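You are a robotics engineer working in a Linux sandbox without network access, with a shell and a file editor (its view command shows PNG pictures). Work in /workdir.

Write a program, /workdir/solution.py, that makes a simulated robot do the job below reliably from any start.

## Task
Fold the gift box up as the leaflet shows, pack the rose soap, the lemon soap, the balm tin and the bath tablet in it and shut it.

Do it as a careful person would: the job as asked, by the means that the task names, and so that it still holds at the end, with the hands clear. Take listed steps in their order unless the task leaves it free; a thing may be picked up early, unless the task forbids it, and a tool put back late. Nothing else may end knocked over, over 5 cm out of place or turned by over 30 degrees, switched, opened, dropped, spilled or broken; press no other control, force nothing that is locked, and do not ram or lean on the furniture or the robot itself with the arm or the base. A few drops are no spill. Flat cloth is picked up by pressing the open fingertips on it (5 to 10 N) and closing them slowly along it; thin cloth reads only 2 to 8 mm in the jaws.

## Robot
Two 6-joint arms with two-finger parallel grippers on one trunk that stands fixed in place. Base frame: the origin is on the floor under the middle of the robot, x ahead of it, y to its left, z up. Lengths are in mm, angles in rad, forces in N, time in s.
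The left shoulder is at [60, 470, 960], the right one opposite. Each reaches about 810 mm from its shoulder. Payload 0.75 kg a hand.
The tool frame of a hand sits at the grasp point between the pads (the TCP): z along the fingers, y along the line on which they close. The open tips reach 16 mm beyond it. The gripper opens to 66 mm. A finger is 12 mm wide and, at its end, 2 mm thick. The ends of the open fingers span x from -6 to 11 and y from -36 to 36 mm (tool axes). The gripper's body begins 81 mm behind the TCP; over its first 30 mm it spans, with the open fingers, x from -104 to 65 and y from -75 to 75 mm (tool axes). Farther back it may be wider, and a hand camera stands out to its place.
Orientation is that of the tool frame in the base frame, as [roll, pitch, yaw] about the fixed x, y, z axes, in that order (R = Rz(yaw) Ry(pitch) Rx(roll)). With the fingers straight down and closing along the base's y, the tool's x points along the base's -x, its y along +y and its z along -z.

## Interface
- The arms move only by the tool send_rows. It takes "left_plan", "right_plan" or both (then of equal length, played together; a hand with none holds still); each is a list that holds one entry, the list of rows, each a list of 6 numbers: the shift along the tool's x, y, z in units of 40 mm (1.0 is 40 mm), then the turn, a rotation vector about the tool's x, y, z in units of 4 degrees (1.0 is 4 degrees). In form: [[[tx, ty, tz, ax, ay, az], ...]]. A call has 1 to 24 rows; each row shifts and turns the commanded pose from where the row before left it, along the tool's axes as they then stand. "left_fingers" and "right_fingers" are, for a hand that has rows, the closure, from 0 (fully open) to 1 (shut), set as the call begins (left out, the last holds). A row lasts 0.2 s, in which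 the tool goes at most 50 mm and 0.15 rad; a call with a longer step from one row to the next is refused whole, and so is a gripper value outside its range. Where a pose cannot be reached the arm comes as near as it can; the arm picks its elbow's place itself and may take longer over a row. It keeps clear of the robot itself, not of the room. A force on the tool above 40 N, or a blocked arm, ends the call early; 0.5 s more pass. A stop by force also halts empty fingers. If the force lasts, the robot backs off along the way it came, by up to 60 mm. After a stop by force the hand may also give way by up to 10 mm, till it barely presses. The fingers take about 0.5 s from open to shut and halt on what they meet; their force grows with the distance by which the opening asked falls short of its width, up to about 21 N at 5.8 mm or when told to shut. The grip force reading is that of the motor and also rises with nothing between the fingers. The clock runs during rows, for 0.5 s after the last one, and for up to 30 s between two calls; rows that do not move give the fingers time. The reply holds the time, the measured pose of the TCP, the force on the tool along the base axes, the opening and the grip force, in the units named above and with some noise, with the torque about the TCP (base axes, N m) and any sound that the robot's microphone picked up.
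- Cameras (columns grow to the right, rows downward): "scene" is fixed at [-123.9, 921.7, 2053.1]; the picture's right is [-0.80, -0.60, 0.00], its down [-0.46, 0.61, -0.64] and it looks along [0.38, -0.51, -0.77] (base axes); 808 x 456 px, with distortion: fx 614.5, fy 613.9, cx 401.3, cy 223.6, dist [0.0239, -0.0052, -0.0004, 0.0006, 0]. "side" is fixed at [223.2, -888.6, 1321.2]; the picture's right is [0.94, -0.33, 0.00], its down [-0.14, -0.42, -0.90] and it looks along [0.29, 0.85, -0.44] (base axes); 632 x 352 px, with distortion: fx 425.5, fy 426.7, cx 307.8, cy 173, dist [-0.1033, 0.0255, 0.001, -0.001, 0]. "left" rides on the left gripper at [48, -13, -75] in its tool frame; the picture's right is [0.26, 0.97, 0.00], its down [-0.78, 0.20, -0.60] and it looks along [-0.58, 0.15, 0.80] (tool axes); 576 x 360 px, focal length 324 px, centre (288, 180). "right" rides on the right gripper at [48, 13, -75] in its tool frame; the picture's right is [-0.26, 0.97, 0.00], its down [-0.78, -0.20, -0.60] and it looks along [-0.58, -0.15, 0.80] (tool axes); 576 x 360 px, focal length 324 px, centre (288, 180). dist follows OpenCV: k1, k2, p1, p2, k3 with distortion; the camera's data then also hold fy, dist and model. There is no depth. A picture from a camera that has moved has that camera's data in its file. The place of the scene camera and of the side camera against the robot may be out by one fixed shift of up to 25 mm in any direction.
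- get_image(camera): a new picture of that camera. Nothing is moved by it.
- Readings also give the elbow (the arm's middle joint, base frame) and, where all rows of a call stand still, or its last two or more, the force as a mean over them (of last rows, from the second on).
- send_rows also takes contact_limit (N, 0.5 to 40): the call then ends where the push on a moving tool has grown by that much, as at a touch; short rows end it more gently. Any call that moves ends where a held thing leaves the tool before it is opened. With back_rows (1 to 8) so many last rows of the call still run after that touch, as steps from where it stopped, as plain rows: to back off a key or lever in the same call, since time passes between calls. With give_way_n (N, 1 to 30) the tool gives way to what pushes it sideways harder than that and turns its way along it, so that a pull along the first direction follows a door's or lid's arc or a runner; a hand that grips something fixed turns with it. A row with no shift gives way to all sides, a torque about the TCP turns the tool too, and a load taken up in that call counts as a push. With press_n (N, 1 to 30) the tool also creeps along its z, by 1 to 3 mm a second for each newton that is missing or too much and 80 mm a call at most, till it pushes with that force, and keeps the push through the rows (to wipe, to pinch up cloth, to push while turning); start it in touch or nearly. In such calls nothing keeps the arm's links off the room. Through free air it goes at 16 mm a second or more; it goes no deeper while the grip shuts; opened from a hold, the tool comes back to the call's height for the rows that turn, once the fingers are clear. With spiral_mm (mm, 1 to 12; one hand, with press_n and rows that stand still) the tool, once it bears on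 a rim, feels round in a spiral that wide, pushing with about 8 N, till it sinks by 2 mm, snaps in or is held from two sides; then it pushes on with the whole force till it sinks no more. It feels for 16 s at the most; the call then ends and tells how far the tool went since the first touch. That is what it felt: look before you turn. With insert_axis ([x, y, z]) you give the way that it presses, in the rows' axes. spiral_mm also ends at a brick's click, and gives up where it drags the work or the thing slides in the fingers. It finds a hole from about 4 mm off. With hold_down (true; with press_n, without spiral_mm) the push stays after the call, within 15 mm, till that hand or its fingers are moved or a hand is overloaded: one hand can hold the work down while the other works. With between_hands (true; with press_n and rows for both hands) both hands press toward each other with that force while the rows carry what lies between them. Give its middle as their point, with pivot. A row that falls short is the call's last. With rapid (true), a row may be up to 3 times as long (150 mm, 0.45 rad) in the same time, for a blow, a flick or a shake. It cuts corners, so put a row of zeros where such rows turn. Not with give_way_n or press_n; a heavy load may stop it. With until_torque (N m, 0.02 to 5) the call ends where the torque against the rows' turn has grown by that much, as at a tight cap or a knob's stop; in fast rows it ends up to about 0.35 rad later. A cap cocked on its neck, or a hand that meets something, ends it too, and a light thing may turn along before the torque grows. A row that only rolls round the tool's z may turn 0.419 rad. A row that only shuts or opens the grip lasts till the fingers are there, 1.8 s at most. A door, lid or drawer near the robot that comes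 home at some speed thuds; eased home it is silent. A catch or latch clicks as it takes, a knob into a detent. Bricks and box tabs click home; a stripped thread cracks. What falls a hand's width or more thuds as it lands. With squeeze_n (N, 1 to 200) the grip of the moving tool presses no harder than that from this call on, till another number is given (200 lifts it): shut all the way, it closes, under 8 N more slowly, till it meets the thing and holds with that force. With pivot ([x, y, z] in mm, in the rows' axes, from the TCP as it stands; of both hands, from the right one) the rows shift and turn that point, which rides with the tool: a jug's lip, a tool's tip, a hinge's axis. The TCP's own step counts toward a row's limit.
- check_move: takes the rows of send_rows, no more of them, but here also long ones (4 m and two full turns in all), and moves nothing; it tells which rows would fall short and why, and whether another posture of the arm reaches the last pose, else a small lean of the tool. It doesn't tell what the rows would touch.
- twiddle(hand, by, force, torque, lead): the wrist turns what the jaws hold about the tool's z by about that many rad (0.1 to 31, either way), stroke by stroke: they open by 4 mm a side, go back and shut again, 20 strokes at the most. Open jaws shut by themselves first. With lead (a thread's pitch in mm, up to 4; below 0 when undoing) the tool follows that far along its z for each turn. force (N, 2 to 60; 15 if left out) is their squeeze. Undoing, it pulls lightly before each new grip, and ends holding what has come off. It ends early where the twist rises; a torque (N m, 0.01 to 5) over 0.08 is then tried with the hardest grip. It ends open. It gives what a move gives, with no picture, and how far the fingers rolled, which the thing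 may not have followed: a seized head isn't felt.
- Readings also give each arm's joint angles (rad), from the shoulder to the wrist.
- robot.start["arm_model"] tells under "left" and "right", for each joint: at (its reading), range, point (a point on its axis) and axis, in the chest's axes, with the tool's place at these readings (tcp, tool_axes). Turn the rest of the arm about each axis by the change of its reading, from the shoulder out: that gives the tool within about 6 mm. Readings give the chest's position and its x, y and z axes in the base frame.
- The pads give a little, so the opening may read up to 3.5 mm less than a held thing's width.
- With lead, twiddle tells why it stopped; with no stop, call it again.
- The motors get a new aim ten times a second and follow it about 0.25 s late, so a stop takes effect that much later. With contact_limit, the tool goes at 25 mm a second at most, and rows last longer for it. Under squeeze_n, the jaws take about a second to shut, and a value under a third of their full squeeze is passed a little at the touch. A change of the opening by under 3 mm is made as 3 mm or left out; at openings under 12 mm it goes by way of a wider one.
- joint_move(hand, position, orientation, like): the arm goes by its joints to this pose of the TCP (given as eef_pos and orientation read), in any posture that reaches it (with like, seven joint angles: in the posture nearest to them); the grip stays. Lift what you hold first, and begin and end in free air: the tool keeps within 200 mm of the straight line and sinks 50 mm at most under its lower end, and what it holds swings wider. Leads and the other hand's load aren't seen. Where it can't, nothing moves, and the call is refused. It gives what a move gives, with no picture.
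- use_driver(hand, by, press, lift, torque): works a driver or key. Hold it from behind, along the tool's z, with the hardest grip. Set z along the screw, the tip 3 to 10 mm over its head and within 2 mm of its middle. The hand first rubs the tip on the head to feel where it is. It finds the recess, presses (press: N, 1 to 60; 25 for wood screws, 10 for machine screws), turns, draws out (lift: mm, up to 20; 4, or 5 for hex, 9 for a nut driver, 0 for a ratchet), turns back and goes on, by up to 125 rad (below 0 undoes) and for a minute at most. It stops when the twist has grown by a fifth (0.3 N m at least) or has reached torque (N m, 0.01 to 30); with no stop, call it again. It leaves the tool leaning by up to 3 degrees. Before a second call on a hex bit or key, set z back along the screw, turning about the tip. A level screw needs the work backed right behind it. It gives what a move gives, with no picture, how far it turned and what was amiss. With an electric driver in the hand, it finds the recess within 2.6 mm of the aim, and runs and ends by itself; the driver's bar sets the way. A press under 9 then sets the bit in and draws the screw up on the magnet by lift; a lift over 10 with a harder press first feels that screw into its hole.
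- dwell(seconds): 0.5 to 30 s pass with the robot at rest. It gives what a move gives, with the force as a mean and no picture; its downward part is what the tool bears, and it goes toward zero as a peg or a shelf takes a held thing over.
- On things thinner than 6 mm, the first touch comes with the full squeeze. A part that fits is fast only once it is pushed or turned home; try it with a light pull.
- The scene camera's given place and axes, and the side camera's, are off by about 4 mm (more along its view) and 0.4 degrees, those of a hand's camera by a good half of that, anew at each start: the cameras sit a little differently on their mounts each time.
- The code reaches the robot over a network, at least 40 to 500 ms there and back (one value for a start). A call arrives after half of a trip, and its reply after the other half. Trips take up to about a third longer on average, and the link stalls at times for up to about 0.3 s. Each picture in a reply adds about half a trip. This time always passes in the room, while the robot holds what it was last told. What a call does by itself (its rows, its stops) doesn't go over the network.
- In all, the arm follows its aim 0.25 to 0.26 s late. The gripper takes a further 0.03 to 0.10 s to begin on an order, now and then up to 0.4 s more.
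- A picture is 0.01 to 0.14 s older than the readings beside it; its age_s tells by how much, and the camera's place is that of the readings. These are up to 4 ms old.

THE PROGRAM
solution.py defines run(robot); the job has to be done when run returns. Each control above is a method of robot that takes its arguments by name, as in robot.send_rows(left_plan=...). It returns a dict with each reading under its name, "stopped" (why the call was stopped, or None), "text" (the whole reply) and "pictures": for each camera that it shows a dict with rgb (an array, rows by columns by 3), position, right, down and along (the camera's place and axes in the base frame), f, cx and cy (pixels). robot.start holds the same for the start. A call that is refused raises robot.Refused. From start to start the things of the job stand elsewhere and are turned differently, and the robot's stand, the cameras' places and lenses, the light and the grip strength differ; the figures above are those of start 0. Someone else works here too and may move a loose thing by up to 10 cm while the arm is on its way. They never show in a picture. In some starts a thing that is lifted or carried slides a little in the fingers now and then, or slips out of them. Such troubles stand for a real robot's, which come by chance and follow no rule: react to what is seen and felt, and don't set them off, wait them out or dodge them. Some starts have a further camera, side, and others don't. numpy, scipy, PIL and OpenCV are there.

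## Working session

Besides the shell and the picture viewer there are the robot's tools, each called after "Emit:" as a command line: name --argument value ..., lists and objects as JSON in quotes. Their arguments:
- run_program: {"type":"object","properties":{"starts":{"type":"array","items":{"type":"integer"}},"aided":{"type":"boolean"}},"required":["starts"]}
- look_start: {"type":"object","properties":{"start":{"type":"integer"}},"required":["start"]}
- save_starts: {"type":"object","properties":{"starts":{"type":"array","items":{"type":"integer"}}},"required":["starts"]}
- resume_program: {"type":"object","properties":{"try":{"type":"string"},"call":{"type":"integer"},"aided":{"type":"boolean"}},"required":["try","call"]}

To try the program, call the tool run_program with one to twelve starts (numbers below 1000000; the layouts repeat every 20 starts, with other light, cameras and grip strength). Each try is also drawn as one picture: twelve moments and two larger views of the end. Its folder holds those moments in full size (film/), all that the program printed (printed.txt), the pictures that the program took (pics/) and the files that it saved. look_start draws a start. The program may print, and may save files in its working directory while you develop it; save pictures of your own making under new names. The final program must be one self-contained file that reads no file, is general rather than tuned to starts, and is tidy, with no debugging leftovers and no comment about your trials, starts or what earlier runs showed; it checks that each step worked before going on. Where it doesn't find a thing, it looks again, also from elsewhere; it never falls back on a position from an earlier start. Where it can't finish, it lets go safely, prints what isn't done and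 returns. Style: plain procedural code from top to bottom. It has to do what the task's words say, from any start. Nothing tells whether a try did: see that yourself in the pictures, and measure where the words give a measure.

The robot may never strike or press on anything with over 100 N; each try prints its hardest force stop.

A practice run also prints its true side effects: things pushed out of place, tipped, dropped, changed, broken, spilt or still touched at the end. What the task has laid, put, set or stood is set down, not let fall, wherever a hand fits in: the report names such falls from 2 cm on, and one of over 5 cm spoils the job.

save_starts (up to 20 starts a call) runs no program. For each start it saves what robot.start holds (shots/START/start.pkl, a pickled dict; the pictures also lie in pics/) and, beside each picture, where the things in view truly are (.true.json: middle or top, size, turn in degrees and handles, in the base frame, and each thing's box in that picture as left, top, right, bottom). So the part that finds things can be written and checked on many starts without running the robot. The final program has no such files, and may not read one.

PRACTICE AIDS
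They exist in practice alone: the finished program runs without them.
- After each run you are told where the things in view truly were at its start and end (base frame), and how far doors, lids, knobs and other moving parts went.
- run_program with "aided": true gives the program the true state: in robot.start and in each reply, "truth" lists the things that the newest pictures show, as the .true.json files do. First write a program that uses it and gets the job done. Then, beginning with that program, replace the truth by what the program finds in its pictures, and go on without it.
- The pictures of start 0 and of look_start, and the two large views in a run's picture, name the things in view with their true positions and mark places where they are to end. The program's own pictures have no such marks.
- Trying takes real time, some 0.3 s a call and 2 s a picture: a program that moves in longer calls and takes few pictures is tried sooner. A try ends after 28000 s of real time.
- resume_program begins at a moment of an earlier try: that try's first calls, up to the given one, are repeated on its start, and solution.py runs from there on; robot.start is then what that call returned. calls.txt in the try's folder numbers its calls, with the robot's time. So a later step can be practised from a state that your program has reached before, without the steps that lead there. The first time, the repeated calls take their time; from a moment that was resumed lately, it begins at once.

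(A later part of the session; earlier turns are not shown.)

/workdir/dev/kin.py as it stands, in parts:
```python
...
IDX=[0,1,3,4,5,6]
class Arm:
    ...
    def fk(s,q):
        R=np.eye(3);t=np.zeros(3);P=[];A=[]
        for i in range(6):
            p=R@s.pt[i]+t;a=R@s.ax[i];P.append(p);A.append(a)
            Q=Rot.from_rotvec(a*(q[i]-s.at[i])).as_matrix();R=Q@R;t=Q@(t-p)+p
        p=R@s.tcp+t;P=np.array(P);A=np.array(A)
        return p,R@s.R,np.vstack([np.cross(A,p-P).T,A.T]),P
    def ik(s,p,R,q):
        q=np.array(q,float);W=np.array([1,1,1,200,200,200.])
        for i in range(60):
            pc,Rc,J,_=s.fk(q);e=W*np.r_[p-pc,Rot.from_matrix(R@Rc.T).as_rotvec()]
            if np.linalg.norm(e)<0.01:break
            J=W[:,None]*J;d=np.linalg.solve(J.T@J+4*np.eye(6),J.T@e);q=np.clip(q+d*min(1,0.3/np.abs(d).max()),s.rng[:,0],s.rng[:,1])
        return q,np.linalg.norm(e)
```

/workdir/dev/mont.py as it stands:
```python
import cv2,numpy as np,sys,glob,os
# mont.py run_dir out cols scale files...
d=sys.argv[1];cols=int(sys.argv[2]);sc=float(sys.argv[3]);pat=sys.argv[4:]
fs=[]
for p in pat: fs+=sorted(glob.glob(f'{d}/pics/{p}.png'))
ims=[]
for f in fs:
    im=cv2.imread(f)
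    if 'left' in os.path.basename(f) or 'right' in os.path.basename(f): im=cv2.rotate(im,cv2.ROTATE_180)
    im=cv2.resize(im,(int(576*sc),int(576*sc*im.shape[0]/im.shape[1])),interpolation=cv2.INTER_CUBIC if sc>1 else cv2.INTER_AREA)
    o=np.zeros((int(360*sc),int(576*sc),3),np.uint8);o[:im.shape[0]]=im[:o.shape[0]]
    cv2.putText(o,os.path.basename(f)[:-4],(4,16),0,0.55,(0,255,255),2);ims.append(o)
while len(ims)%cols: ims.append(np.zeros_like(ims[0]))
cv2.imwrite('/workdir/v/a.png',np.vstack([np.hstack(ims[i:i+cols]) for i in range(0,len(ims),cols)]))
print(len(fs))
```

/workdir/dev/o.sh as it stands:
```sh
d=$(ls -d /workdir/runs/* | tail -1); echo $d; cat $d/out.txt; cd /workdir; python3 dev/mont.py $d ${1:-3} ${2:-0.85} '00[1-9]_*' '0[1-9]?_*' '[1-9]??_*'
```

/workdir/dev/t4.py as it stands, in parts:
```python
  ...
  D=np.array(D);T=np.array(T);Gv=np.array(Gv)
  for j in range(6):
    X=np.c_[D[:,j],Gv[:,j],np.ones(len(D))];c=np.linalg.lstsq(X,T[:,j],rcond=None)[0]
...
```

```bash
cd /workdir; cat >> dev/t4.py <<'E'
E
sed -i 's/^  for j in range(6):/  if 1:\n    for d,t,g in zip(D,T,Gv): print((d*1e3).round(0),t.round(2),g[1:5].round(2))\n  for j in range(6):/' dev/t4.py; python3 dev/t4.py runs/020_start5 | head -52
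```

```text
[ 5.  1. -7.  3.  2.  8.] [-0.01 -0.04 -0.51  0.02 -0.32  0.03] [ 6.97  3.58 -0.06  0.13]
[  5.  -9.  -6.   5.   2. -10.] [-0.55 -0.61 -0.56 -0.21 -0.11 -0.03] [ 7.13  3.35 -0.05  0.13]
[  4. -39. -18.   9.  35. -13.] [  0.15 -10.95  -3.32   0.35   2.74  -0.22] [ 7.14  3.33 -0.05  0.13]
[ 12. -43. -11.   7.  33.  -4.] [ 0.88 -9.75 -1.58  0.46  3.15 -0.08] [ 7.11  3.32 -0.05  0.13]
[ 14. -38.  -3.  11.  18.   7.] [ 0.53 -7.94 -1.47  0.43  2.63  0.4 ] [ 7.81  3.3  -0.3  -0.11]
[  2. -20.  -9.  22.   4.  -4.] [ 0.64 -3.96 -1.3   0.89  1.16 -0.1 ] [ 8.66  3.1  -0.53 -0.42]
[ -5.  14. -10.  13.   8. -13.] [-0.17 -0.5  -1.6   0.08 -0.94 -0.  ] [ 7.57  3.32 -0.21 -0.02]
[ -3.  17. -10.   3.   3.  -4.] [-0.18 -0.06 -1.17  0.02 -0.81 -0.03] [ 7.39  3.3  -0.21 -0.01]
[-8. 15. -7. 10.  1. -8.] [-0.11 -0.38 -1.52 -0.08 -0.91 -0.02] [ 6.96  3.57 -0.06  0.13]
[-6. 16. -9.  8.  5. -5.] [ 0.17  0.08 -1.28  0.02 -0.92 -0.05] [ 6.82  3.55 -0.06  0.12]
[ -6. -11.  -7.   7.   3. -11.] [-0.25 -1.01 -0.78 -0.13 -0.11 -0.04] [ 6.97  3.32 -0.05  0.13]
[ -6. -40. -18.   6.  36. -10.] [ -0.52 -10.72  -3.     0.11   2.96  -0.23] [ 6.98  3.3  -0.05  0.13]
[  3. -44. -10.  -3.  25.  -2.] [  0.29 -10.01  -2.29  -0.12   2.64  -0.12] [ 6.96  3.3  -0.04  0.14]
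[ 22. -37.  -3.  14.  22.   3.] [ 1.16 -8.   -1.32  0.65  2.94  0.17] [ 7.71  3.27 -0.3  -0.11]
[ 15. -38.  -4.  22.  10.  -2.] [ 0.83 -7.77 -2.34  1.44  2.4   0.23] [ 8.61  3.1  -0.53 -0.42]
[ 6. -2. -7. 21.  4. -7.] [ 0.71 -2.92 -2.3   0.54 -0.34  0.03] [ 7.39  3.33 -0.22 -0.  ]
[-4. 13. -3.  3.  1. -3.] [-0.21 -0.07 -0.99 -0.01 -0.73 -0.03] [ 7.28  3.28 -0.2  -0.01]
[-5. 14. -6. 12.  2. -5.] [ 0.06 -0.09 -0.95  0.05 -0.66 -0.03] [ 6.86  3.56 -0.06  0.13]
[ -4. -14.  14.   3.  -8.  -6.] [ 0.18  0.57  1.44  0.09  0.77 -0.03] [ 6.89  3.56 -0.05  0.13]
[-4. -8. -8.  7.  4. -9.] [-0.08 -0.87 -0.79  0.03 -0.17  0.05] [ 7.07  3.34 -0.05  0.12]
[ -5. -41. -17.   2.  34.  -8.] [ -0.63 -10.92  -3.41   0.06   2.72  -0.25] [ 7.07  3.32 -0.05  0.14]
[-19. -40. -19. -19.  -6.  -3.] [ -1.01 -10.05  -4.29  -0.8    0.8   -0.09] [ 7.12  3.36 -0.03  0.17]
[ 22. -41.  -1.  -0.  15.  11.] [ 1.05 -8.78 -1.23  0.4   2.65  0.13] [ 7.37  3.38 -0.08  0.12]
[ 27. -39. -12.  15.  28.  28.] [  1.44 -10.    -1.41   0.75   3.99   1.07] [ 8.92  3.14 -0.53 -0.41]
[-5. 12. -3. 16. -5. -9.] [ 0.23 -0.03 -1.32 -0.02 -0.87 -0.01] [7.09 3.37 0.03 0.19]
[-5. 14. -5.  1. -3. -3.] [ 0.04  0.2  -0.97 -0.07 -0.75 -0.02] [7.02 3.38 0.04 0.18]
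[  6.  12.  15.   0. -11.  -0.] [-0.47  1.22  0.59 -0.2  -0.12  0.02] [ 7.06  3.6  -0.09  0.1 ]
[  5. -11.  14.   4.  -7.  -1.] [-0.53  0.5   1.34 -0.21  0.78 -0.01] [ 7.2   3.61 -0.07  0.12]
[  4.  -6. -13.   3.   9.  -4.] [-0.01 -0.57 -0.25  0.02  0.1  -0.01] [ 7.39  3.4  -0.06  0.12]
[  2. -46. -18.   7.  40. -10.] [ -0.28 -13.41  -4.24   0.17   3.22  -0.34] [ 7.37  3.37 -0.06  0.13]
[ 14. -51.   6.  -2.   4.  11.] [ 0.66 -9.71 -1.77 -0.04  2.51  0.22] [ 7.53  3.41 -0.09  0.13]
[ 10. -48.   3.  13.   8.   2.] [ 0.6  -9.53 -2.14  0.4   2.82  0.21] [ 8.07  3.39 -0.28 -0.06]
[  9. -45.  -1.  18.  12.   6.] [ 0.5  -9.76 -2.48  1.01  3.22  0.25] [ 8.65  3.31 -0.42 -0.26]
[  8. -34. -17.  26.  23.   3.] [ 0.62 -9.56 -2.7   1.56  3.23  0.14] [ 9.12  3.24 -0.52 -0.37]
[ -1. -19. -15.   7.  -4.  -7.] [-0.42 -5.5  -4.48  0.78 -1.08 -0.09] [ 8.62  3.33 -0.41 -0.23]
[-2.  8.  1. -1. -3. -4.] [-0.12  0.09 -1.15 -0.07 -0.84 -0.03] [ 7.4   3.39 -0.08  0.11]
[-3. 10. 15. -2. -5. -5.] [-0.18  0.43  0.04 -0.02 -0.19 -0.01] [ 7.09  3.6  -0.06  0.12]
[  6. -18.  18. -10.  -2.   8.] [ 0.05 -0.11  0.93 -0.02  0.83 -0.  ] [ 8.27  3.68 -0.1   0.09]
[  5. -22. -10.  -2.  15.   2.] [ 0.02 -6.07 -2.7  -0.01  0.66 -0.04] [ 8.38  3.56 -0.11  0.09]
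[ 14.   7. -11.   3.   3.  -1.] [ 0.95 -1.73 -2.27  0.4  -1.02  0.03] [ 8.14  3.52 -0.11  0.1 ]
[ 15.   5. -10.   0.   3.   7.] [ 0.46 -1.82 -2.29  0.26 -0.93  0.05] [ 7.89  3.47 -0.11  0.1 ]
[-17. -27.  10.  -6.   3.  -3.] [-0.72 -3.    0.06 -0.36  1.37 -0.03] [ 8.11  3.51 -0.1   0.09]
[-23. -29.  13. -10.  -1.  -2.] [-1.46 -3.29 -0.11 -0.64  1.4  -0.04] [ 8.36  3.56 -0.1   0.1 ]
[-22. -50.  -3. -13.  19.   1.] [ -1.72 -11.09  -3.85  -0.74   1.98   0.01] [ 8.35  3.57 -0.1   0.11]
[ 12. -14. -15.   1.  -9.   1.] [ 0.41 -5.59 -4.85  0.18 -1.35 -0.04] [ 8.15  3.55 -0.11  0.14]
[ 26. -17. -15.  10.  -9.  -0.] [ 1.24 -5.54 -4.69  0.55 -1.26  0.01] [ 7.9   3.5  -0.11  0.13]
[ -9. -44.  -2.  -5.  21.  -4.] [-0.41 -8.93 -1.55 -0.25  2.74 -0.01] [ 8.12  3.52 -0.1   0.1 ]
[-26. -43.  -1. -14.  17.  -1.] [-1.58 -8.62 -1.68 -0.74  2.53 -0.02] [ 8.38  3.57 -0.09  0.11]
[ 2. 12. 15. -6. -6.  3.] [ 0.18  0.46  0.12  0.02 -0.14 -0.05] [ 8.26  3.71 -0.11  0.09]
right 0 [51.22  0.   -0.04] res 0.314 range -1.72 1.44 49
right 1 [179.58   0.05  -1.82] res 1.833 range -13.41 1.22 49
right 2 [122.09  -1.25   3.15] res 0.959 range -4.85 1.44 49
```

```bash
cd /workdir; cat > dev/lib3.py <<'E'
import numpy as np, cv2, pickle
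from scipy.spatial.transform import Rotation as Rot
np.set_printoptions(precision=1,suppress=True,linewidth=200)
_f=open('out.txt','w');_p=print
def print(*a): _p(*a,file=_f,flush=True)
DOWN=np.diag([-1.,1,-1])
def E(axis,deg): return Rot.from_euler(axis,deg,degrees=True).as_matrix()
def aim(az,tilt,roll=0): return E('z',az)@E('y',-tilt)@DOWN@E('z',roll)
def pose(r,h): return np.array(r[h+'_eef_pos'],float),Rot.from_euler('xyz',r[h+'_orientation']).as_matrix()
G={'n':0,'say':True};LOG=[]
OFF={'right':np.array([16.4,-3,4.2,-36.5,-7.7,7.2])/1e3,'left':np.array([-22.3,8.1,-4.5,49.6,27.7,-36.4])/1e3}
K=np.array([56,245,160,48,80,32.])
def grav(a,q):
    p,R,J,P=a.fk(q);A=J[3:].T
    pts=[(P[1]+P[2])/2,(P[2]+P[4])/2,P[4]+R[:,2]*110-R[:,0]*15];m=[0.9,0.8,0.85];first=[1,2,5]
    return np.array([sum(mm*9.81e-3*np.cross(c-P[j],[0,0,-1])@A[j] for c,mm,f in zip(pts,m,first) if f>=j) for j in range(6)])
def lag(h,q,d):
    g=grav(G['A'][h],q)
    if h=='right': lo=[-9,-17.2+1.2*g[1],-7,7.5,3.2,-7];hi=[2.1,-14+4.4*g[1],5.5,12.2,7.3,3.5]
    else: lo=[-5.4,-38+4.7*g[1],-11.6,-10.8,5.3,-3.7];hi=[3.9,-34+7.6*g[1],-1,-3.8,10.3,6.8]
    lo=np.array(lo);hi=np.array(hi)
    return ((lo+hi)/2-d*(hi-lo)/2)/1e3
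def qmeas(h):
    r=G['r'];return G['A'][h].ik(*pose(r,h),np.array(r[h+'_joint angles'])[IDX])[0]
def true(h): return G['A'][h].fk(qmeas(h)+OFF[h])[:2]
def reset(h): G[h].update(cmd=pose(G['r'],h),want=true(h),q=qmeas(h)+OFF[h],d=np.zeros(6),F=np.zeros(3))
def init(robot,ck=None):
    G['robot']=robot;G['r']=robot.start
    st=robot.start if 'arm_model' in robot.start else pickle.loads(START)
    G['A']={h:Arm(st,h) for h in OFF}
    for h in OFF: G[h]=dict(open=66.);reset(h)
    if 'arm_model' not in robot.start: G.update(pickle.loads(CK))
def checkpoint(name):
    print('== checkpoint',name,'call',G['n']);pickle.dump({k:G[k] for k in ('left','right','box','ang','n')},open(f'ck_{name}.pkl','wb'))
def plan(h,pts,step,ang,finger,w):
    s=G[h];a=G['A'][h];p,R=s['want'];w0=s['open'];p=p+R@[0,finger*w0/2,16];q=s['q'];F=s['F'];d=s['d'].copy();cp,cR=s['cmd'];rows=[];states=[]
    for pt in pts:
        p2=np.array(pt[0],float);R2=R if len(pt)<2 or pt[1] is None else pt[1];F2=np.zeros(3) if len(pt)<3 else np.array(pt[2],float)
        rv=Rot.from_matrix(R.T@R2).as_rotvec()
        n=int(max(1,np.ceil(np.linalg.norm(p2-p)/step),np.ceil(np.linalg.norm(rv)/ang),np.ceil(np.linalg.norm(F2-F)/6)))
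        for i in range(1,n+1):
            w0=w0+np.clip(w-w0,-22,22);off=np.array([0,finger*w0/2,16.])
            Ri=R@Rot.from_rotvec(rv*i/n).as_matrix();pi=p+(p2-p)*i/n-Ri@off;Fi=F+(F2-F)*i/n
            q2,e=a.ik(pi,Ri,q)
            if e>1 and i==n: print('IK miss',h,loc(p2),round(e,1),q2*57.3)
            d=np.clip(d+(q2-q)/0.002,-1,1);q=q2
            tau=a.fk(q)[2].T@np.r_[Fi,np.cross(Ri@off,Fi)]/1e3
            np_,nR=a.fk(q-OFF[h]-lag(h,q,d)+tau/K)[:2]
            rows.append([float(v) for v in np.r_[cR.T@(np_-cp)/40,Rot.from_matrix(cR.T@nR).as_rotvec()/np.radians(4)]]);cp,cR=np_,nR
            states.append(dict(cmd=(cp,cR),want=(pi,Ri),q=q,d=d.copy(),F=Fi,open=w))
        p,R,F=p2,R2,F2
    return rows,states
def tip(h,finger=0):
    p,R=true(h);return p+R@[0,finger*G['r'][h+'_opening']/2,16]
def move(paths,w={},step=25,ang=0.1,still=0,say=None,**k):
    """paths: {hand:(pts,finger)}; w: openings"""
    P={}
    for h in w: k[h+'_fingers']=float(1-w[h]/66)
    for h,(pts,finger) in paths.items(): P[h]=plan(h,pts,step,ang,finger,w.get(h,G[h]['open']))
    n=max(len(v[0]) for v in P.values())+still
    for i in range(0,n,24):
        m=min(24,n-i);G['n']+=1
        r=G['r']=G['robot'].send_rows(**{h+'_plan':[(P[h][0]+[[0]*6]*n)[i:i+m]] for h in P},**k)
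        bad=r['stopped'] or 'out of reach' in r['text']
        for h in P:
            G[h].update(P[h][1][min(i+m,len(P[h][1]))-1])
            if bad: reset(h)
            else: LOG.append(('j',h,G[h]['cmd'],{k:v for k,v in r.items() if k.startswith(h)}))
        extra=[l for l in r['text'].split('\n') if ':' not in l or 'reach' in l or 'sound' in l or 'hear' in l]
        if bad or extra: print('!!',r['stopped'],extra)
        if bad:break
    st=state()
    if say or say is None and G['say']:
        s=''
        for h in P:
            t=tip(h,paths[h][1]);w=np.array(paths[h][0][-1][0],float)
            s+=f"{h[0]} {loc(w).round().astype(int)} e{(t-w).round().astype(int)} F{np.array(r[h+'_wrist_force']).round().astype(int)} o{r[h+'_opening']:.0f} "
        print(s,st)
    return r
def go(h,p,R=None,F=(0,0,0),finger=0,w=None,**k):
    return move({h:([(p,R,F)],finger)},w={} if w is None else {h:w},**k)
def look(c):
    G['n']+=1;q=G['robot'].get_image(camera=c)
    LOG.append(('pic',c,q['pictures'][c],q.get('truth'),{k:v for k,v in G['r'].items() if k!='pictures'}))
    G['r']=dict(G['r'],truth=q.get('truth'));state()
    return q
def state():
    s='';G.setdefault('ang',{})
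    for x in G['r'].get('truth') or []:
        if x['name']=='gift box': s=f"| {x['centre'][0]:.0f},{x['centre'][1]:.0f} y{(x['yaw'])%360-180:.0f} "+(f"t{x['tilt']} " if x['tilt'] else '')+s
        elif x['name'].startswith('gift box') and 'now' in x:
            n=''.join(w[0] for w in x['name'][9:].split())
            if abs(x['now']-G['ang'].get(n,0))>1.5: G['ang'][n]=x['now'];s+=f"{n}={x['now']:.0f} "
    G['pend']=s
    return s
def angles(): print('   ',' '.join(f'{k}={v:.0f}' for k,v in sorted(G['ang'].items())))
def sync():
    for x in G['r']['truth']:
        if x['name']=='gift box': G['box']=(np.array(x['centre'][:2]+[838.]),E('z',x['yaw']-180))
def B(x,y,z): return G['box'][0]+G['box'][1]@np.array([x,y,z],float)
def BV(x,y,z): return G['box'][1]@np.array([x,y,z],float)
def loc(p): return G['box'][1].T@(p-G['box'][0])
def BR(az,tilt,roll=0): return G['box'][1]@aim(az,tilt,roll)
def save(): pickle.dump(LOG,open('log.pkl','wb'))
def dn(P): return (0,0,-P)
E
cat > dev/ops3.py <<'E'
class Cr:
    """crease frame: u inward, v along, z up from the counter"""
    def __init__(s,x,y,az,roll,L,name): s.x,s.y,s.az,s.roll,s.L,s.name=x,y,az,roll,L,name;s.fa=-1 if roll<0 else 1
    def P(s,u,z,v=0):
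        a=np.radians(s.az);return B(s.x+u*np.cos(a)-v*np.sin(a),s.y+u*np.sin(a)+v*np.cos(a),z)
    def R(s,t): return BR(s.az,t,s.roll)
    def ang(s): return G['ang'].get(s.name,0)
def opened(h): G[h]['open']=G['r'][h+'_opening'];return G[h]['open']
def pinch(h,c,roll=45,sq=14,P=18):
    th=np.radians(c.ang());d=min(20,60-c.L*np.cos(th)) if th<0.2 else 10
    R=c.R(3);fa=c.fa
    go(h,c.P(d,60),R,finger=fa,w=66,say=False,squeeze_n=200)
    move({h:([(c.P(d,8),R),(c.P(d,3),R,dn(P))],fa)},step=12)
    go(h,c.P(d,3),R,dn(P),finger=fa,still=3,squeeze_n=sq,**{h+'_fingers':1})
    if opened(h)<12: return close(h,c,roll,P)
    go(h,c.P(d-2,3),c.R(-18),dn(P),finger=fa,ang=0.05);opened(h)
    if th>0.1:
        go(h,c.P(2,3),c.R(-roll),dn(P),finger=fa,ang=0.07)
        if opened(h)<14: return close(h,c,roll,P)
    go(h,c.P(2 if th>0.1 else d-2,3),c.R(-10),dn(3),finger=fa,say=False);opened(h)
    go(h,c.P(8 if th>0.1 else d,5),finger=fa,w=66,still=2,say=False)
    go(h,c.P(15,60),R,finger=fa,say=False);look(h);sync();angles()
def close(h,c,roll,P):
    go(h,c.P(4,3),c.R(-roll),dn(P),ang=0.07)
    go(h,c.P(0,4),c.R(10),say=False)
    go(h,c.P(-5,10),w=46,still=2,say=False)
    go(h,c.P(-12,70),c.R(0),say=False);look(h);sync();angles()
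def overbend(h,c,d=38,P=22,ws=(25,18,12),rho=46):
    fa=c.fa;R=c.R(2)
    go(h,c.P(d,65),R,finger=fa,w=66,say=False,squeeze_n=200)
    move({h:([(c.P(d,8),R),(c.P(d,3),R,dn(P))],fa)},step=12)
    for t,w in ((0,44),(-20,36),(-38,29)):
        go(h,c.P(d,3),c.R(t),dn(P),finger=fa,w=w,still=1,ang=0.08)
    for i,w in enumerate(ws):
        go(h,c.P(d,3),c.R(-rho),dn(P+2*i),finger=fa,w=w,still=2,ang=0.07)
    go(h,c.P(d,3),c.R(-30),dn(P),finger=fa,w=40,still=2,say=False)
    go(h,c.P(d,4),c.R(0),finger=fa,w=66,still=2,say=False)
    go(h,c.P(d-8,65),R,finger=fa,say=False);look(h);sync();angles()
def side(h,c):
    for i in range(5):
        pinch(h,c,sq=14 if c.ang()<25 else 21)
        if c.ang()>52:break
    overbend(h,c)
def drag(h,dx,dy,at=(0,0),R=None,P=14):
    R=BR(0,0,-90) if R is None else R;d=np.array([dx,dy,0.]);u=d/np.linalg.norm(d)*0.3*P+dn(P)
    go(h,B(*at,70),R,w=66,say=False)
    move({h:([(B(*at,8),R),(B(*at,3),R,dn(P)),(B(*at,3),R,u),(B(*at,3)+d,R,u),(B(*at,3)+d,R),(B(*at,70)+d,R)],0)},step=10);look(h);sync()
NEAR=Cr(-76.5,0,0,-90,43,'rs');FAR=Cr(76.5,0,180,90,43,'ls')
E
cat > dev/mk.sh <<'E'
# usage: mk.sh [checkpoint.pkl] < body
cd /workdir; python3 - "$1" > /tmp/ck.py <<'P'
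import pickle,sys
st=pickle.load(open('shots/5/start.pkl','rb'))
print('START=',pickle.dumps({k:st[k] for k in ('arm_model','chest position')}))
print('CK=',open(sys.argv[1],'rb').read() if sys.argv[1] else b'')
P
cat /tmp/ck.py dev/kin.py dev/lib3.py dev/ops3.py - > solution.py
E
sh dev/mk.sh <<'E'
def run(robot):
    init(robot);sync()
    go('left',[260,380,1080],DOWN,say=False)
    h='right';look(h)
    drag(h,-35,-50)
    side(h,NEAR);checkpoint('near')
    side(h,FAR);checkpoint('far')
    look('side')
    save()
E
```

```text
(no output)
```

Emit:
run_program --starts '[5]' --aided true

```text
start 5: the program ran to its end; ended at 198 s after 101 calls; force stops 3, the hardest at 51 N; side effects: none; picture: runs/021_start5/film.png
truly, at the start (base frame, mm): gift box middle [410.0, -100.0, 839.0], turned 180.0 degrees; rose soap middle [441.0, 216.0, 847.0], turned -105.0 degrees; gift box inside top [410.0, -102.0, 841.0], turned 180.0 degrees; lemon soap middle [341.0, 139.0, 847.0], turned -80.0 degrees; balm tin middle [426.0, 142.0, 847.0], turned -7.0 degrees; bath tablet middle [355.0, 224.0, 847.0], turned -4.0 degrees; gift box right front ear middle [312.0, 5.0, 839.0], turned to -0.0 degrees (shut 90.0, open 0.0); gift box right side middle [312.0, -100.0, 839.0], turned to 0.0 degrees (shut 90.0, open 0.0); gift box front wall middle [410.0, 3.0, 839.0], turned to -0.0 degrees (shut 90.0, open 0.0); gift box wall top middle [410.0, 28.0, 839.0], turned to 0.0 degrees (shut 90.0, open 0.0); gift box inner wall middle [410.0, 52.0, 839.0], turned to 0.0 degrees (shut 90.0, open 0.0); gift box right back ear middle [312.0, -203.0, 839.0], turned to 0.0 degrees (shut 90.0, open 0.0); UV steriliser start button middle [543.0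, 300.0, 868.0], slid to -0.0 (shut 0.0, open 2.0); gift box back wall middle [410.0, -204.0, 839.0], turned to -0.0 degrees (shut 90.0, open 0.0); gift box left front ear middle [508.0, 5.0, 839.0], turned to -0.0 degrees (shut 90.0, open 0.0); gift box left side middle [508.0, -100.0, 839.0], turned to 0.0 degrees (shut 90.0, open 0.0)
truly, at the end (base frame, mm): gift box middle [400.0, -141.0, 840.0], turned -179.0 degrees; rose soap middle [441.0, 216.0, 847.0], turned -105.0 degrees; gift box inside top [400.0, -143.0, 841.0], turned -179.0 degrees; lemon soap middle [341.0, 139.0, 847.0], turned -80.0 degrees; balm tin middle [426.0, 142.0, 847.0], turned -7.0 degrees; bath tablet middle [355.0, 224.0, 847.0], turned -4.0 degrees; gift box left side middle [482.0, -139.0, 861.0], turned to 77.1 degrees (shut 90.0, open 0.0); gift box left back ear middle [484.0, -242.0, 860.0], turned to 1.2 degrees (shut 90.0, open 0.0); gift box left front ear middle [479.0, -34.0, 861.0], turned to 1.0 degrees (shut 90.0, open 0.0); gift box front wall middle [398.0, -38.0, 840.0], turned to 0.1 degrees (shut 90.0, open 0.0); gift box back wall middle [403.0, -245.0, 840.0], turned to -0.0 degrees (shut 90.0, open 0.0); gift box wall top middle [397.0, -13.0, 840.0], turned to -0.1 degrees (shut 90.0, open 0.0); gift box leaflet middle [646.0, -15.0, 977.0], turned -88.0 degrees; gift box right side middle [314.0, -144.0, 859.0], turned to 62.3 degrees (shut 90.0, open 0.0); gift box inner wall middle [397.0, 11.0, 840.0], turned to -0.0 degrees (shut 90.0, open 0.0); gift box right back ear middle [317.0, -246.0, 858.0], turned to 0.1 degrees (shut 90.0, open 0.0)
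truly, parts that move: gift box right front ear turns from 90 (shut) to 0 (open) degrees: -0 at the start, -0 to 0.1 on the way, 0.1 at the end; gift box right side turns from 90 (shut) to 0 (open) degrees: 0 at the start, 0 to 114.2 on the way, 62.3 at the end; gift box front wall turns from 90 (shut) to 0 (open) degrees: -0 at the start, -0 to 0.4 on the way, 0.1 at the end; gift box wall top turns from 90 (shut) to 0 (open) degrees: 0 at the start, -0.1 to 0 on the way, -0.1 at the end; gift box inner wall turns from 90 (shut) to 0 (open) degrees: 0 at the start, 0 to 0 on the way, -0 at the end; gift box right back ear turns from 90 (shut) to 0 (open) degrees: 0 at the start, 0 to 0.1 on the way, 0.1 at the end; UV steriliser start button slides from 0 (shut) to 2 (open) mm: -0 at the start, -0 to -0 on the way, -0 at the end; gift box back wall turns from 90 (shut) to 0 (open) degrees: -0 at the start, -0.1 to 0.6 on the way, -0 at the end
```

```bash
cd /workdir; sh dev/o.sh 4 0.65
```

```text
/workdir/runs/021_start5
r [-35 -50  70] e[-1  1 -1] F[-1  0  0] o66  | 376,-146 y2 
r [-60   0   3] e[-1 -1  0] F[ 0  0 26] o66  | 376,-146 y2 
r [-60   0   3] e[-3 -2  0] F[ 0 -1 25] o59  | 375,-147 y2 
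r [-62   0   3] e[-1 -1  1] F[-2 -2 22] o56  | 374,-147 y2 rs=28 
    rs=9
r [-59   0   3] e[ 0 -3  1] F[ 2  0 31] o66  | 385,-146 y1 
r [-59   0   3] e[-5 -3  0] F[ 0  0 29] o57  | 382,-145 y1 
r [-61   0   3] e[-3 -3  1] F[-5 -5 23] o54  | 382,-145 y1 rs=38 
r [-75   0   3] e[ 0 -3  2] F[ 0 -1 21] o39  | 388,-146 y1 rs=56 
    rs=23
r [-66   0   3] e[-2 -1  1] F[ 4  0 30] o66  | 391,-143 y0 
r [-66   0   3] e[-11  -1   0] F[ 2  0 26] o41  | 386,-143 y1 
r [-68   0   3] e[-9 -1  1] F[-8 -7 26] o39  | 386,-143 y1 rs=48 
r [-74   0   3] e[-7  0  2] F[-8 -7 26] o34  | 386,-143 y1 rs=74 
    rs=36
r [-66   0   3] e[-3 -1  1] F[ 2 -1 33] o66  | 391,-141 y0 
r [-66   0   3] e[-22  -2   0] F[ 7  1 23] o2  | 379,-141 y0 rs=83 
r [-72   0   3] e[-7  3  5] F[-16 -10  31] o11  | 390,-137 y1 rs=114 
    rs=60
r [-38   0   3] e[ 1 -2  0] F[-1 -1 35] o66  | 392,-137 y0 
r [-38   0   3] e[-2 -3  0] F[-3 -4 28] o44  | 389,-137 y1 rs=80 
!! stopped in row 6 (right hand): the force on the tool passed its limit at 50 N (the readings are from after the stop); the commanded pose is now the measured one []
r [-38   0   3] e[-3 -2  1] F[1 1 0] o42  | 404,-139 y-1 
r [-38   0   3] e[-6 -1  1] F[-8 -5 28] o27  | 422,-138 y-1 rs=86 
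r [-38   0   3] e[-6 -1  2] F[-10  -7  29] o22  | 423,-138 y-1 rs=101 
r [-38   0   3] e[-6 -1  1] F[-10  -7  32] o17  | 423,-138 y-1 rs=108 
r [-38   0   3] e[-5 -1  1] F[-13  -9  34] o14  | 423,-137 y-1 rs=113 
!! stopped in row 2 (right hand): the force on the tool passed its limit at 51 N (the readings are from after the stop); the commanded pose is now the measured one []
    rs=63
== checkpoint near call 52
r [60  0  3] e[ 4 -3  1] F[-2 -2 26] o66  | 433,-134 y0 
r [60  0  3] e[ 7 -3  0] F[ 0  1 31] o55  | 435,-133 y0 
r [62  0  3] e[ 5 -3  1] F[ 6  3 14] o48  | 433,-134 y0 ls=10 
    ls=8 rs=63
r [59  0  3] e[1 0 1] F[-4 -3 24] o66  | 423,-135 y0 
r [59  0  3] e[3 0 1] F[-2 -2 30] o57  | 424,-134 y0 
r [61  0  3] e[ 9 -2  1] F[ 3  2 11] o40  | 415,-136 y0 ls=28 
r [74  0  3] e[-5 -2  2] F[-6 -3 24] o40  | 415,-136 y0 ls=53 
    ls=19 rs=63
r [67  0  3] e[ 3 -3  0] F[ 5  2 30] o66  | 415,-137 y1 
r [67  0  3] e[ 8 -2  0] F[-3 -2 33] o46  | 419,-137 y2 
r [68  0  3] e[ 8 -3  1] F[ 8  5 14] o37  | 415,-138 y1 ls=42 
r [75  0  3] e[ 1 -4  3] F[ 2  1 19] o35  | 414,-138 y1 ls=70 
    ls=33 rs=63
r [67  0  3] e[ 2 -2  1] F[-4 -3 24] o66  | 410,-139 y1 
r [67  0  3] e[18  2  0] F[-12  -6  34] o13  | 421,-137 y2 ls=71 
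r [68  0  3] e[ 9 -4  1] F[ 8  4 14] o2  | 412,-140 y1 ls=105 
r [75  0  3] e[ 1 -4  1] F[-1 -3 29] o8  | 411,-140 y0 ls=120 
r [72  0  3] e[ 5 -5  4] F[ 5  5 24] o8  | 411,-140 y0 
    ls=66 rs=63
r [38  0  3] e[ 2 -1  1] F[ 3  1 36] o66  | 413,-139 y0 
!! stopped in row 2 (right hand): the force on the tool passed its limit at 49 N (the readings are from after the stop); the commanded pose is now the measured one []
r [38  0  3] e[-1  0  2] F[-3 -3  0] o50  | 412,-139 y1 ls=68 
r [38  0  3] e[ 4 -2  1] F[ 7  4 18] o34  | 401,-141 y1 ls=88 
r [38  0  3] e[ 4 -3  1] F[ 7  6 17] o27  | 401,-142 y1 ls=111 
r [38  0  3] e[ 4 -3  1] F[ 2  1 26] o23  | 401,-142 y1 ls=121 
r [38  0  3] e[ 4 -3  1] F[ 4  2 29] o16  | 401,-142 y1 ls=132 
r [38  0  3] e[ 4 -3  1] F[ 4  1 31] o13  | 401,-142 y1 ls=141 lbe=-14 lfe=-14 
    lbe=1 lfe=1 ls=77 rs=63
== checkpoint far call 100
13
```

```bash
cd /workdir; python3 - <<'E'
s=open('dev/ops3.py').read()
s=s.replace("d=38,P=22,ws=(25,18,12),rho=46","d=38,P=14,ws=(25,18,12),rho=48").replace("still=1,ang=0.08","still=1,ang=0.06").replace("dn(P+2*i)","dn(P+3*i)")
s=s.replace("go(h,c.P(d,3),c.R(-30),dn(P),finger=fa,w=40,still=2,say=False)","go(h,c.P(d,3),c.R(-30),dn(8),finger=fa,w=40,still=2,say=False,ang=0.06)")
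open('dev/ops3.py','w').write(s)
E
sh dev/mk.sh runs/021_start5/ck_far.pkl <<'E'
def run(robot):
    init(robot)
    h='right'
    drag(h,-20,-20)
    overbend(h,FAR)
    overbend(h,NEAR);checkpoint('sides')
    look('side')
    save()
E
tail -3 runs/021_start5/calls.txt
```

```text
99 197.9 s send_rows
100 198.0 s get_image
101 198.2 s get_image
```

Emit:
resume_program --try "021_start5" --call 100 --aided true

```text
start 5: the program crashed; ended at 198 s after 0 calls; force stops 3, the hardest at 51 N; side effects: none; picture: runs/022_start5/film.png
truly, at the start (base frame, mm): gift box middle [410.0, -100.0, 839.0], turned 180.0 degrees; rose soap middle [441.0, 216.0, 847.0], turned -105.0 degrees; gift box inside top [410.0, -102.0, 841.0], turned 180.0 degrees; lemon soap middle [341.0, 139.0, 847.0], turned -80.0 degrees; balm tin middle [426.0, 142.0, 847.0], turned -7.0 degrees; bath tablet middle [355.0, 224.0, 847.0], turned -4.0 degrees; gift box right front ear middle [312.0, 5.0, 839.0], turned to -0.0 degrees (shut 90.0, open 0.0); gift box right side middle [312.0, -100.0, 839.0], turned to 0.0 degrees (shut 90.0, open 0.0); gift box front wall middle [410.0, 3.0, 839.0], turned to -0.0 degrees (shut 90.0, open 0.0); gift box wall top middle [410.0, 28.0, 839.0], turned to 0.0 degrees (shut 90.0, open 0.0); gift box inner wall middle [410.0, 52.0, 839.0], turned to 0.0 degrees (shut 90.0, open 0.0); gift box right back ear middle [312.0, -203.0, 839.0], turned to 0.0 degrees (shut 90.0, open 0.0); UV steriliser start button middle [543.0, 300.0, 868.0], slid to -0.0 (shut 0.0, open 2.0); gift box back wall middle [410.0, -204.0, 839.0], turned to -0.0 degrees (shut 90.0, open 0.0); gift box left front ear middle [508.0, 5.0, 839.0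], turned to -0.0 degrees (shut 90.0, open 0.0); gift box left side middle [508.0, -100.0, 839.0], turned to 0.0 degrees (shut 90.0, open 0.0)
truly, at the end (base frame, mm): gift box middle [400.0, -141.0, 840.0], turned -179.0 degrees; rose soap middle [441.0, 216.0, 847.0], turned -105.0 degrees; gift box inside top [400.0, -143.0, 841.0], turned -179.0 degrees; lemon soap middle [341.0, 139.0, 847.0], turned -80.0 degrees; balm tin middle [426.0, 142.0, 847.0], turned -7.0 degrees; bath tablet middle [355.0, 224.0, 847.0], turned -4.0 degrees; gift box left side middle [482.0, -139.0, 861.0], turned to 77.1 degrees (shut 90.0, open 0.0); gift box left back ear middle [484.0, -242.0, 860.0], turned to 1.2 degrees (shut 90.0, open 0.0); gift box left front ear middle [479.0, -34.0, 861.0], turned to 1.0 degrees (shut 90.0, open 0.0); gift box front wall middle [398.0, -38.0, 840.0], turned to 0.1 degrees (shut 90.0, open 0.0); gift box back wall middle [403.0, -245.0, 840.0], turned to -0.0 degrees (shut 90.0, open 0.0); gift box wall top middle [397.0, -13.0, 840.0], turned to -0.1 degrees (shut 90.0, open 0.0); gift box leaflet middle [646.0, -15.0, 977.0], turned -88.0 degrees; gift box right side middle [314.0, -144.0, 859.0], turned to 62.3 degrees (shut 90.0, open 0.0); gift box inner wall middle [397.0, 11.0, 840.0], turned to -0.0 degrees (shut 90.0, open 0.0); gift box right back ear middle [317.0, -246.0, 858.0], turned to 0.1 degrees (shut 90.0, open 0.0)
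truly, parts that move: gift box right front ear turns from 90 (shut) to 0 (open) degrees: -0 at the start, -0 to 0.1 on the way, 0.1 at the end; gift box right side turns from 90 (shut) to 0 (open) degrees: 0 at the start, 0 to 114.2 on the way, 62.3 at the end; gift box front wall turns from 90 (shut) to 0 (open) degrees: -0 at the start, -0 to 0.4 on the way, 0.1 at the end; gift box wall top turns from 90 (shut) to 0 (open) degrees: 0 at the start, -0.1 to 0 on the way, -0.1 at the end; gift box inner wall turns from 90 (shut) to 0 (open) degrees: 0 at the start, 0 to 0 on the way, -0 at the end; gift box right back ear turns from 90 (shut) to 0 (open) degrees: 0 at the start, 0 to 0.1 on the way, 0.1 at the end; UV steriliser start button slides from 0 (shut) to 2 (open) mm: -0 at the start, -0 to -0 on the way, -0 at the end; gift box back wall turns from 90 (shut) to 0 (open) degrees: -0 at the start, -0.1 to 0.6 on the way, -0 at the end
Traceback (most recent call last):
  File "solution.py", line 181, in run
    drag(h,-20,-20)
    ~~~~^^^^^^^^^^^
  File "solution.py", line 174, in drag
    R=BR(0,0,-90) if R is None else R;d=np.array([dx,dy,0.]);u=d/np.linalg.norm(d)*0.3*P+dn(P)
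      ~~^^^^^^^^^
  File "solution.py", line 127, in BR
    def BR(az,tilt,roll=0): return G['box'][1]@aim(az,tilt,roll)
                                   ~^^^^^^^
KeyError: 'box'
```

```bash
cd /workdir; sh dev/o.sh 2 1
```

```text
/workdir/runs/022_start5
1
```

```bash
cd /workdir; sed -i "s/if 'arm_model' not in robot.start: G.update/if CK: G.update/" dev/lib3.py; sh dev/mk.sh runs/021_start5/ck_far.pkl <<'E'
def run(robot):
    init(robot)
    h='right'
    drag(h,-20,-20)
    overbend(h,FAR)
    overbend(h,NEAR);checkpoint('sides')
    look('side')
    save()
E
```

```text
(no output)
```

Emit:
resume_program --try "021_start5" --call 100 --aided true

```text
start 5: the program ran to its end; ended at 247 s after 28 calls; force stops 0; side effects: none; picture: runs/023_start5/film.png
truly, at the start (base frame, mm): gift box middle [410.0, -100.0, 839.0], turned 180.0 degrees; rose soap middle [441.0, 216.0, 847.0], turned -105.0 degrees; gift box inside top [410.0, -102.0, 841.0], turned 180.0 degrees; lemon soap middle [341.0, 139.0, 847.0], turned -80.0 degrees; balm tin middle [426.0, 142.0, 847.0], turned -7.0 degrees; bath tablet middle [355.0, 224.0, 847.0], turned -4.0 degrees; gift box right front ear middle [312.0, 5.0, 839.0], turned to -0.0 degrees (shut 90.0, open 0.0); gift box right side middle [312.0, -100.0, 839.0], turned to 0.0 degrees (shut 90.0, open 0.0); gift box front wall middle [410.0, 3.0, 839.0], turned to -0.0 degrees (shut 90.0, open 0.0); gift box wall top middle [410.0, 28.0, 839.0], turned to 0.0 degrees (shut 90.0, open 0.0); gift box inner wall middle [410.0, 52.0, 839.0], turned to 0.0 degrees (shut 90.0, open 0.0); gift box right back ear middle [312.0, -203.0, 839.0], turned to 0.0 degrees (shut 90.0, open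 0.0); UV steriliser start button middle [543.0, 300.0, 868.0], slid to -0.0 (shut 0.0, open 2.0); gift box back wall middle [410.0, -204.0, 839.0], turned to -0.0 degrees (shut 90.0, open 0.0); gift box left front ear middle [508.0, 5.0, 839.0], turned to -0.0 degrees (shut 90.0, open 0.0); gift box left side middle [508.0, -100.0, 839.0], turned to 0.0 degrees (shut 90.0, open 0.0)
truly, at the end (base frame, mm): gift box middle [382.0, -159.0, 840.0], turned -177.0 degrees; rose soap middle [441.0, 216.0, 847.0], turned -105.0 degrees; gift box inside top [382.0, -161.0, 841.0], turned -177.0 degrees; lemon soap middle [341.0, 139.0, 847.0], turned -80.0 degrees; balm tin middle [426.0, 142.0, 847.0], turned -7.0 degrees; bath tablet middle [355.0, 224.0, 847.0], turned -4.0 degrees; gift box right side middle [305.0, -164.0, 861.0], turned to 87.8 degrees (shut 90.0, open 0.0); gift box right back ear middle [295.0, -262.0, 860.0], turned to -38.9 degrees (shut 90.0, open 0.0); gift box right front ear middle [282.0, -66.0, 860.0], turned to -38.8 degrees (shut 90.0, open 0.0); gift box back wall middle [388.0, -262.0, 840.0], turned to 0.0 degrees (shut 90.0, open 0.0); gift box front wall middle [376.0, -56.0, 840.0], turned to 0.1 degrees (shut 90.0, open 0.0); gift box wall top middle [374.0, -31.0, 840.0], turned to -0.0 degrees (shut 90.0, open 0.0); gift box left side middle [464.0, -154.0, 860.0], turned to 74.0 degrees (shut 90.0, open 0.0); gift box inner wall middle [373.0, -7.0, 840.0], turned to -0.0 degrees (shut 90.0, open 0.0); gift box left back ear middle [477.0, -255.0, 858.0], turned to -15.8 degrees (shut 90.0, open 0.0); gift box left front ear middle [466.0, -50.0, 858.0], turned to -17.3 degrees (shut 90.0, open 0.0)
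truly, parts that move: gift box right front ear turns from 90 (shut) to 0 (open) degrees: -0 at the start, -78.9 to 0.1 on the way, -38.8 at the end; gift box right side turns from 90 (shut) to 0 (open) degrees: 0 at the start, 0 to 161.2 on the way, 87.8 at the end; gift box front wall turns from 90 (shut) to 0 (open) degrees: -0 at the start, -0 to 0.2 on the way, 0.1 at the end; gift box wall top turns from 90 (shut) to 0 (open) degrees: 0 at the start, -0.1 to 0 on the way, -0 at the end; gift box inner wall turns from 90 (shut) to 0 (open) degrees: 0 at the start, 0 to 0 on the way, -0 at the end; gift box right back ear turns from 90 (shut) to 0 (open) degrees: 0 at the start, -78.9 to 0.1 on the way, -38.9 at the end; UV steriliser start button slides from 0 (shut) to 2 (open) mm: -0 at the start, -0 to -0 on the way, -0 at the end; gift box back wall turns from 90 (shut) to 0 (open) degrees: -0 at the start, -0 to 0.1 on the way, 0 at the end
```

```bash
cd /workdir; sh dev/o.sh 2 1
```

```text
/workdir/runs/023_start5
r [-20 -20  70] e[ 2  0 -1] F[ 1  0 -2] o66  | 381,-160 y2 
r [39  0  3] e[ 4 -2  1] F[ 2  1 22] o66  | 381,-160 y2 
r [39  0  3] e[ 7 -1  1] F[ 7  6 12] o43  | 384,-159 y2 
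r [39  0  3] e[ 5 -3  1] F[ 6  4 10] o36  | 382,-160 y2 ls=102 
r [39  0  3] e[ 5 -4  1] F[ 4  2 14] o28  | 379,-161 y2 ls=121 
r [39  0  3] e[ 6 -4  2] F[ 1  1 19] o24  | 379,-161 y2 ls=130 
!! stopped in row 3 (right hand): the held thing left the tool; the commanded pose is now the measured one []
r [39  0  3] e[ 6 -4  2] F[-1  0  3] o19  | 379,-161 y2 ls=140 lbe=-13 lfe=-13 
r [39  0  3] e[ 6 -4  1] F[ 9  4 20] o13  | 379,-161 y2 ls=152 lbe=-49 lfe=-49 
    lbe=-21 lfe=-21 ls=86 rs=63
r [-39   0   3] e[-1 -1  0] F[-1 -1 25] o66  | 375,-162 y3 
r [-39   0   3] e[-6 -2  0] F[-8 -7 24] o43  | 371,-162 y3 rs=78 
r [-39   0   3] e[-6 -2  1] F[-8 -7 23] o35  | 371,-162 y3 rs=109 
r [-39   0   3] e[-6 -2  1] F[-9 -6 24] o27  | 371,-162 y3 rs=130 
r [-39   0   3] e[-1  0  1] F[-8 -6 22] o24  | 376,-160 y3 rs=138 rbe=-7 rfe=-7 ls=72 lbe=-17 lfe=-15 
r [-39   0   3] e[0 1 1] F[-5 -4 25] o19  | 378,-160 y3 rs=146 rbe=-26 rfe=-26 ls=69 lbe=-14 lfe=-13 
!! stopped in row 3 (right hand): the held thing left the tool; the commanded pose is now the measured one []
r [-39   0   3] e[1 1 2] F[-2 -1  1] o11  | 379,-160 y3 t1 rs=161 rbe=-79 rfe=-79 ls=61 
    lbe=-16 lfe=-17 ls=74 rbe=-39 rfe=-39 rs=88
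== checkpoint sides call 127
5
```

```bash
cd /workdir; cat >> dev/ops3.py <<'E'
def prelift(h,c,d=18,P=12,t0=2.5,sq=12,roll=22):
    R=c.R(t0);fa=c.fa
    go(h,c.P(d,50),R,finger=fa,w=66,say=False,squeeze_n=200)
    move({h:([(c.P(d,8),R),(c.P(d,3),R,dn(P))],fa)},step=12,say=False)
    go(h,c.P(d,3),R,dn(P),finger=fa,still=3,squeeze_n=sq,**{h+'_fingers':1});opened(h)
    go(h,c.P(d-2,3),c.R(-roll),dn(P),finger=fa,ang=0.1);opened(h)
    go(h,c.P(d-2,3),c.R(-roll),dn(P),finger=fa,w=66,still=1,say=False,squeeze_n=200)
    go(h,c.P(d,50),R,finger=fa,say=False);look(h);sync();angles()
def anchor(h,x,y,az,tilt=42,P=16,roll=0,w=0):
    R=BR(az,tilt,roll)
    go(h,B(x,y,90),R,w=w,say=False)
    move({h:([(B(x,y,10),R),(B(x,y,3),R,dn(P))],0)},step=15)
def sweep(h,c,v,lean,top=160,M=lambda t:0.15+0.0025*t,N=5,rb=33,steps=(30,50,70,90,110,130,145,160)):
    """outer finger's pad carries the flap over"""
    fb=-c.fa;R=E('x',0)@G['box'][1]@E('x',lean)@aim(c.az,4,c.roll);th=c.ang();u=c.P(1,0)-c.P(0,0)
    def pt(t,on=1):
        a=np.radians(t);e=np.array([-np.cos(a),np.sin(a)]);n=np.array([np.sin(a),np.cos(a)])
        p=(c.L*e+[0,1.5]-[0,c.L-rb] if t<90 else rb*e+[0,1.5])-1.5*n
        f=on*(n*M(t)/(c.L if t<90 else rb)*1e3-e*N*max(0,1-t/70))
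        return c.P(p[0],max(p[1],1.5),v),R,u*f[0]+[0,0,f[1]]
    go(h,c.P(-c.L-6,60,v),R,finger=fb,w=45,say=False)
    go(h,c.P(-c.L-6,1.5,v),R,finger=fb,step=12)
    p,_,f=pt(th);go(h,p,R,u*6,finger=fb,step=4)
    for t in steps:
        if t>th+5: move({h:([pt(a) for a in np.linspace(th,t,4)[1:]],fb)},step=6);th=t
    move({h:([pt(a,k) for a,k in ((140,.6),(120,.3),(100,0),(70,0))]+[(c.P(-25,70,v),R)],fb)},step=10,say=False);look(h);sync();angles()
E
sh dev/mk.sh <<'E'
def run(robot):
    init(robot);sync()
    go('left',[260,380,1080],DOWN,say=False)
    h='right';look(h)
    drag(h,-30,15)
    prelift(h,NEAR);prelift(h,FAR);checkpoint('pre')
    go(h,B(-120,-60,80),say=False)
    anchor('left',20,35,-70);look(h);sync()
    sweep(h,NEAR,-25,20)
    go('left',B(20,35,80));go(h,B(60,-90,100),say=False)
    anchor('left',-20,35,-80);look(h);sync()
    sweep(h,FAR,25,20)
    go('left',B(-20,35,80));checkpoint('sides')
    save()
E
```

```text
(no output)
```

Emit:
run_program --starts '[5]' --aided true

```text
start 5: the program crashed; ended at 70 s after 38 calls; force stops 0; side effects: guest box is still touched; picture: runs/024_start5/film.png
truly, at the start (base frame, mm): gift box middle [410.0, -100.0, 839.0], turned 180.0 degrees; rose soap middle [441.0, 216.0, 847.0], turned -105.0 degrees; gift box inside top [410.0, -102.0, 841.0], turned 180.0 degrees; lemon soap middle [341.0, 139.0, 847.0], turned -80.0 degrees; balm tin middle [426.0, 142.0, 847.0], turned -7.0 degrees; bath tablet middle [355.0, 224.0, 847.0], turned -4.0 degrees; gift box right front ear middle [312.0, 5.0, 839.0], turned to -0.0 degrees (shut 90.0, open 0.0); gift box right side middle [312.0, -100.0, 839.0], turned to 0.0 degrees (shut 90.0, open 0.0); gift box front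 wall middle [410.0, 3.0, 839.0], turned to -0.0 degrees (shut 90.0, open 0.0); gift box wall top middle [410.0, 28.0, 839.0], turned to 0.0 degrees (shut 90.0, open 0.0); gift box inner wall middle [410.0, 52.0, 839.0], turned to 0.0 degrees (shut 90.0, open 0.0); gift box right back ear middle [312.0, -203.0, 839.0], turned to 0.0 degrees (shut 90.0, open 0.0); UV steriliser start button middle [543.0, 300.0, 868.0], slid to -0.0 (shut 0.0, open 2.0); gift box back wall middle [410.0, -204.0, 839.0], turned to -0.0 degrees (shut 90.0, open 0.0); gift box left front ear middle [508.0, 5.0, 839.0], turned to -0.0 degrees (shut 90.0, open 0.0); gift box left side middle [508.0, -100.0, 839.0], turned to 0.0 degrees (shut 90.0, open 0.0)
truly, at the end (base frame, mm): gift box middle [383.0, -91.0, 839.0], turned -176.0 degrees; rose soap middle [441.0, 216.0, 847.0], turned -105.0 degrees; gift box inside top [383.0, -92.0, 841.0], turned -176.0 degrees; lemon soap middle [341.0, 139.0, 847.0], turned -80.0 degrees; balm tin middle [426.0, 142.0, 847.0], turned -7.0 degrees; bath tablet middle [355.0, 224.0, 847.0], turned -4.0 degrees; gift box front wall middle [377.0, 13.0, 840.0], turned to 0.0 degrees (shut 90.0, open 0.0); gift box right side middle [306.0, -95.0, 861.0], turned to 87.2 degrees (shut 90.0, open 0.0); gift box wall top middle [375.0, 37.0, 840.0], turned to -0.0 degrees (shut 90.0, open 0.0); gift box right back ear middle [297.0, -193.0, 860.0], turned to -38.5 degrees (shut 90.0, open 0.0); gift box left side middle [481.0, -84.0, 843.0], turned to 10.0 degrees (shut 90.0, open 0.0); gift box left front ear middle [474.0, 21.0, 843.0], turned to 0.0 degrees (shut 90.0, open 0.0); gift box inner wall middle [374.0, 62.0, 840.0], turned to -0.0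 degrees (shut 90.0, open 0.0); gift box right front ear middle [283.0, 3.0, 860.0], turned to -38.5 degrees (shut 90.0, open 0.0); gift box back wall middle [390.0, -194.0, 839.0], turned to 0.0 degrees (shut 90.0, open 0.0); gift box left back ear middle [487.0, -187.0, 843.0], turned to 0.1 degrees (shut 90.0, open 0.0)
truly, parts that move: gift box right front ear turns from 90 (shut) to 0 (open) degrees: -0 at the start, -78.9 to -0 on the way, -38.5 at the end; gift box right side turns from 90 (shut) to 0 (open) degrees: 0 at the start, 0 to 161.5 on the way, 87.2 at the end; gift box front wall turns from 90 (shut) to 0 (open) degrees: -0 at the start, -0 to 0.1 on the way, 0 at the end; gift box wall top turns from 90 (shut) to 0 (open) degrees: 0 at the start, 0 to 0 on the way, -0 at the end; gift box inner wall turns from 90 (shut) to 0 (open) degrees: 0 at the start, 0 to 0 on the way, -0 at the end; gift box right back ear turns from 90 (shut) to 0 (open) degrees: 0 at the start, -78.9 to 0 on the way, -38.5 at the end; UV steriliser start button slides from 0 (shut) to 2 (open) mm: -0 at the start, -0 to -0 on the way, -0 at the end; gift box back wall turns from 90 (shut) to 0 (open) degrees: -0 at the start, -0 to 0.1 on the way, 0 at the end
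Traceback (most recent call last):
  File "solution.py", line 213, in run
    go('left',B(20,35,80));go(h,B(60,-90,100),say=False)
    ~~^^^^^^^^^^^^^^^^^^^^
  File "solution.py", line 105, in go
    return move({h:([(p,R,F)],finger)},w={} if w is None else {h:w},**k)
  File "solution.py", line 87, in move
    r=G['r']=G['robot'].send_rows(**{h+'_plan':[(P[h][0]+[[0]*6]*n)[i:i+m]] for h in P},**k)
             ~~~~~~~~~~~~~~~~~~~~^^^^^^^^^^^^^^^^^^^^^^^^^^^^^^^^^^^^^^^^^^^^^^^^^^^^^^^^^^^
Refused: row 1 steps farther than a row can; nothing moved
```

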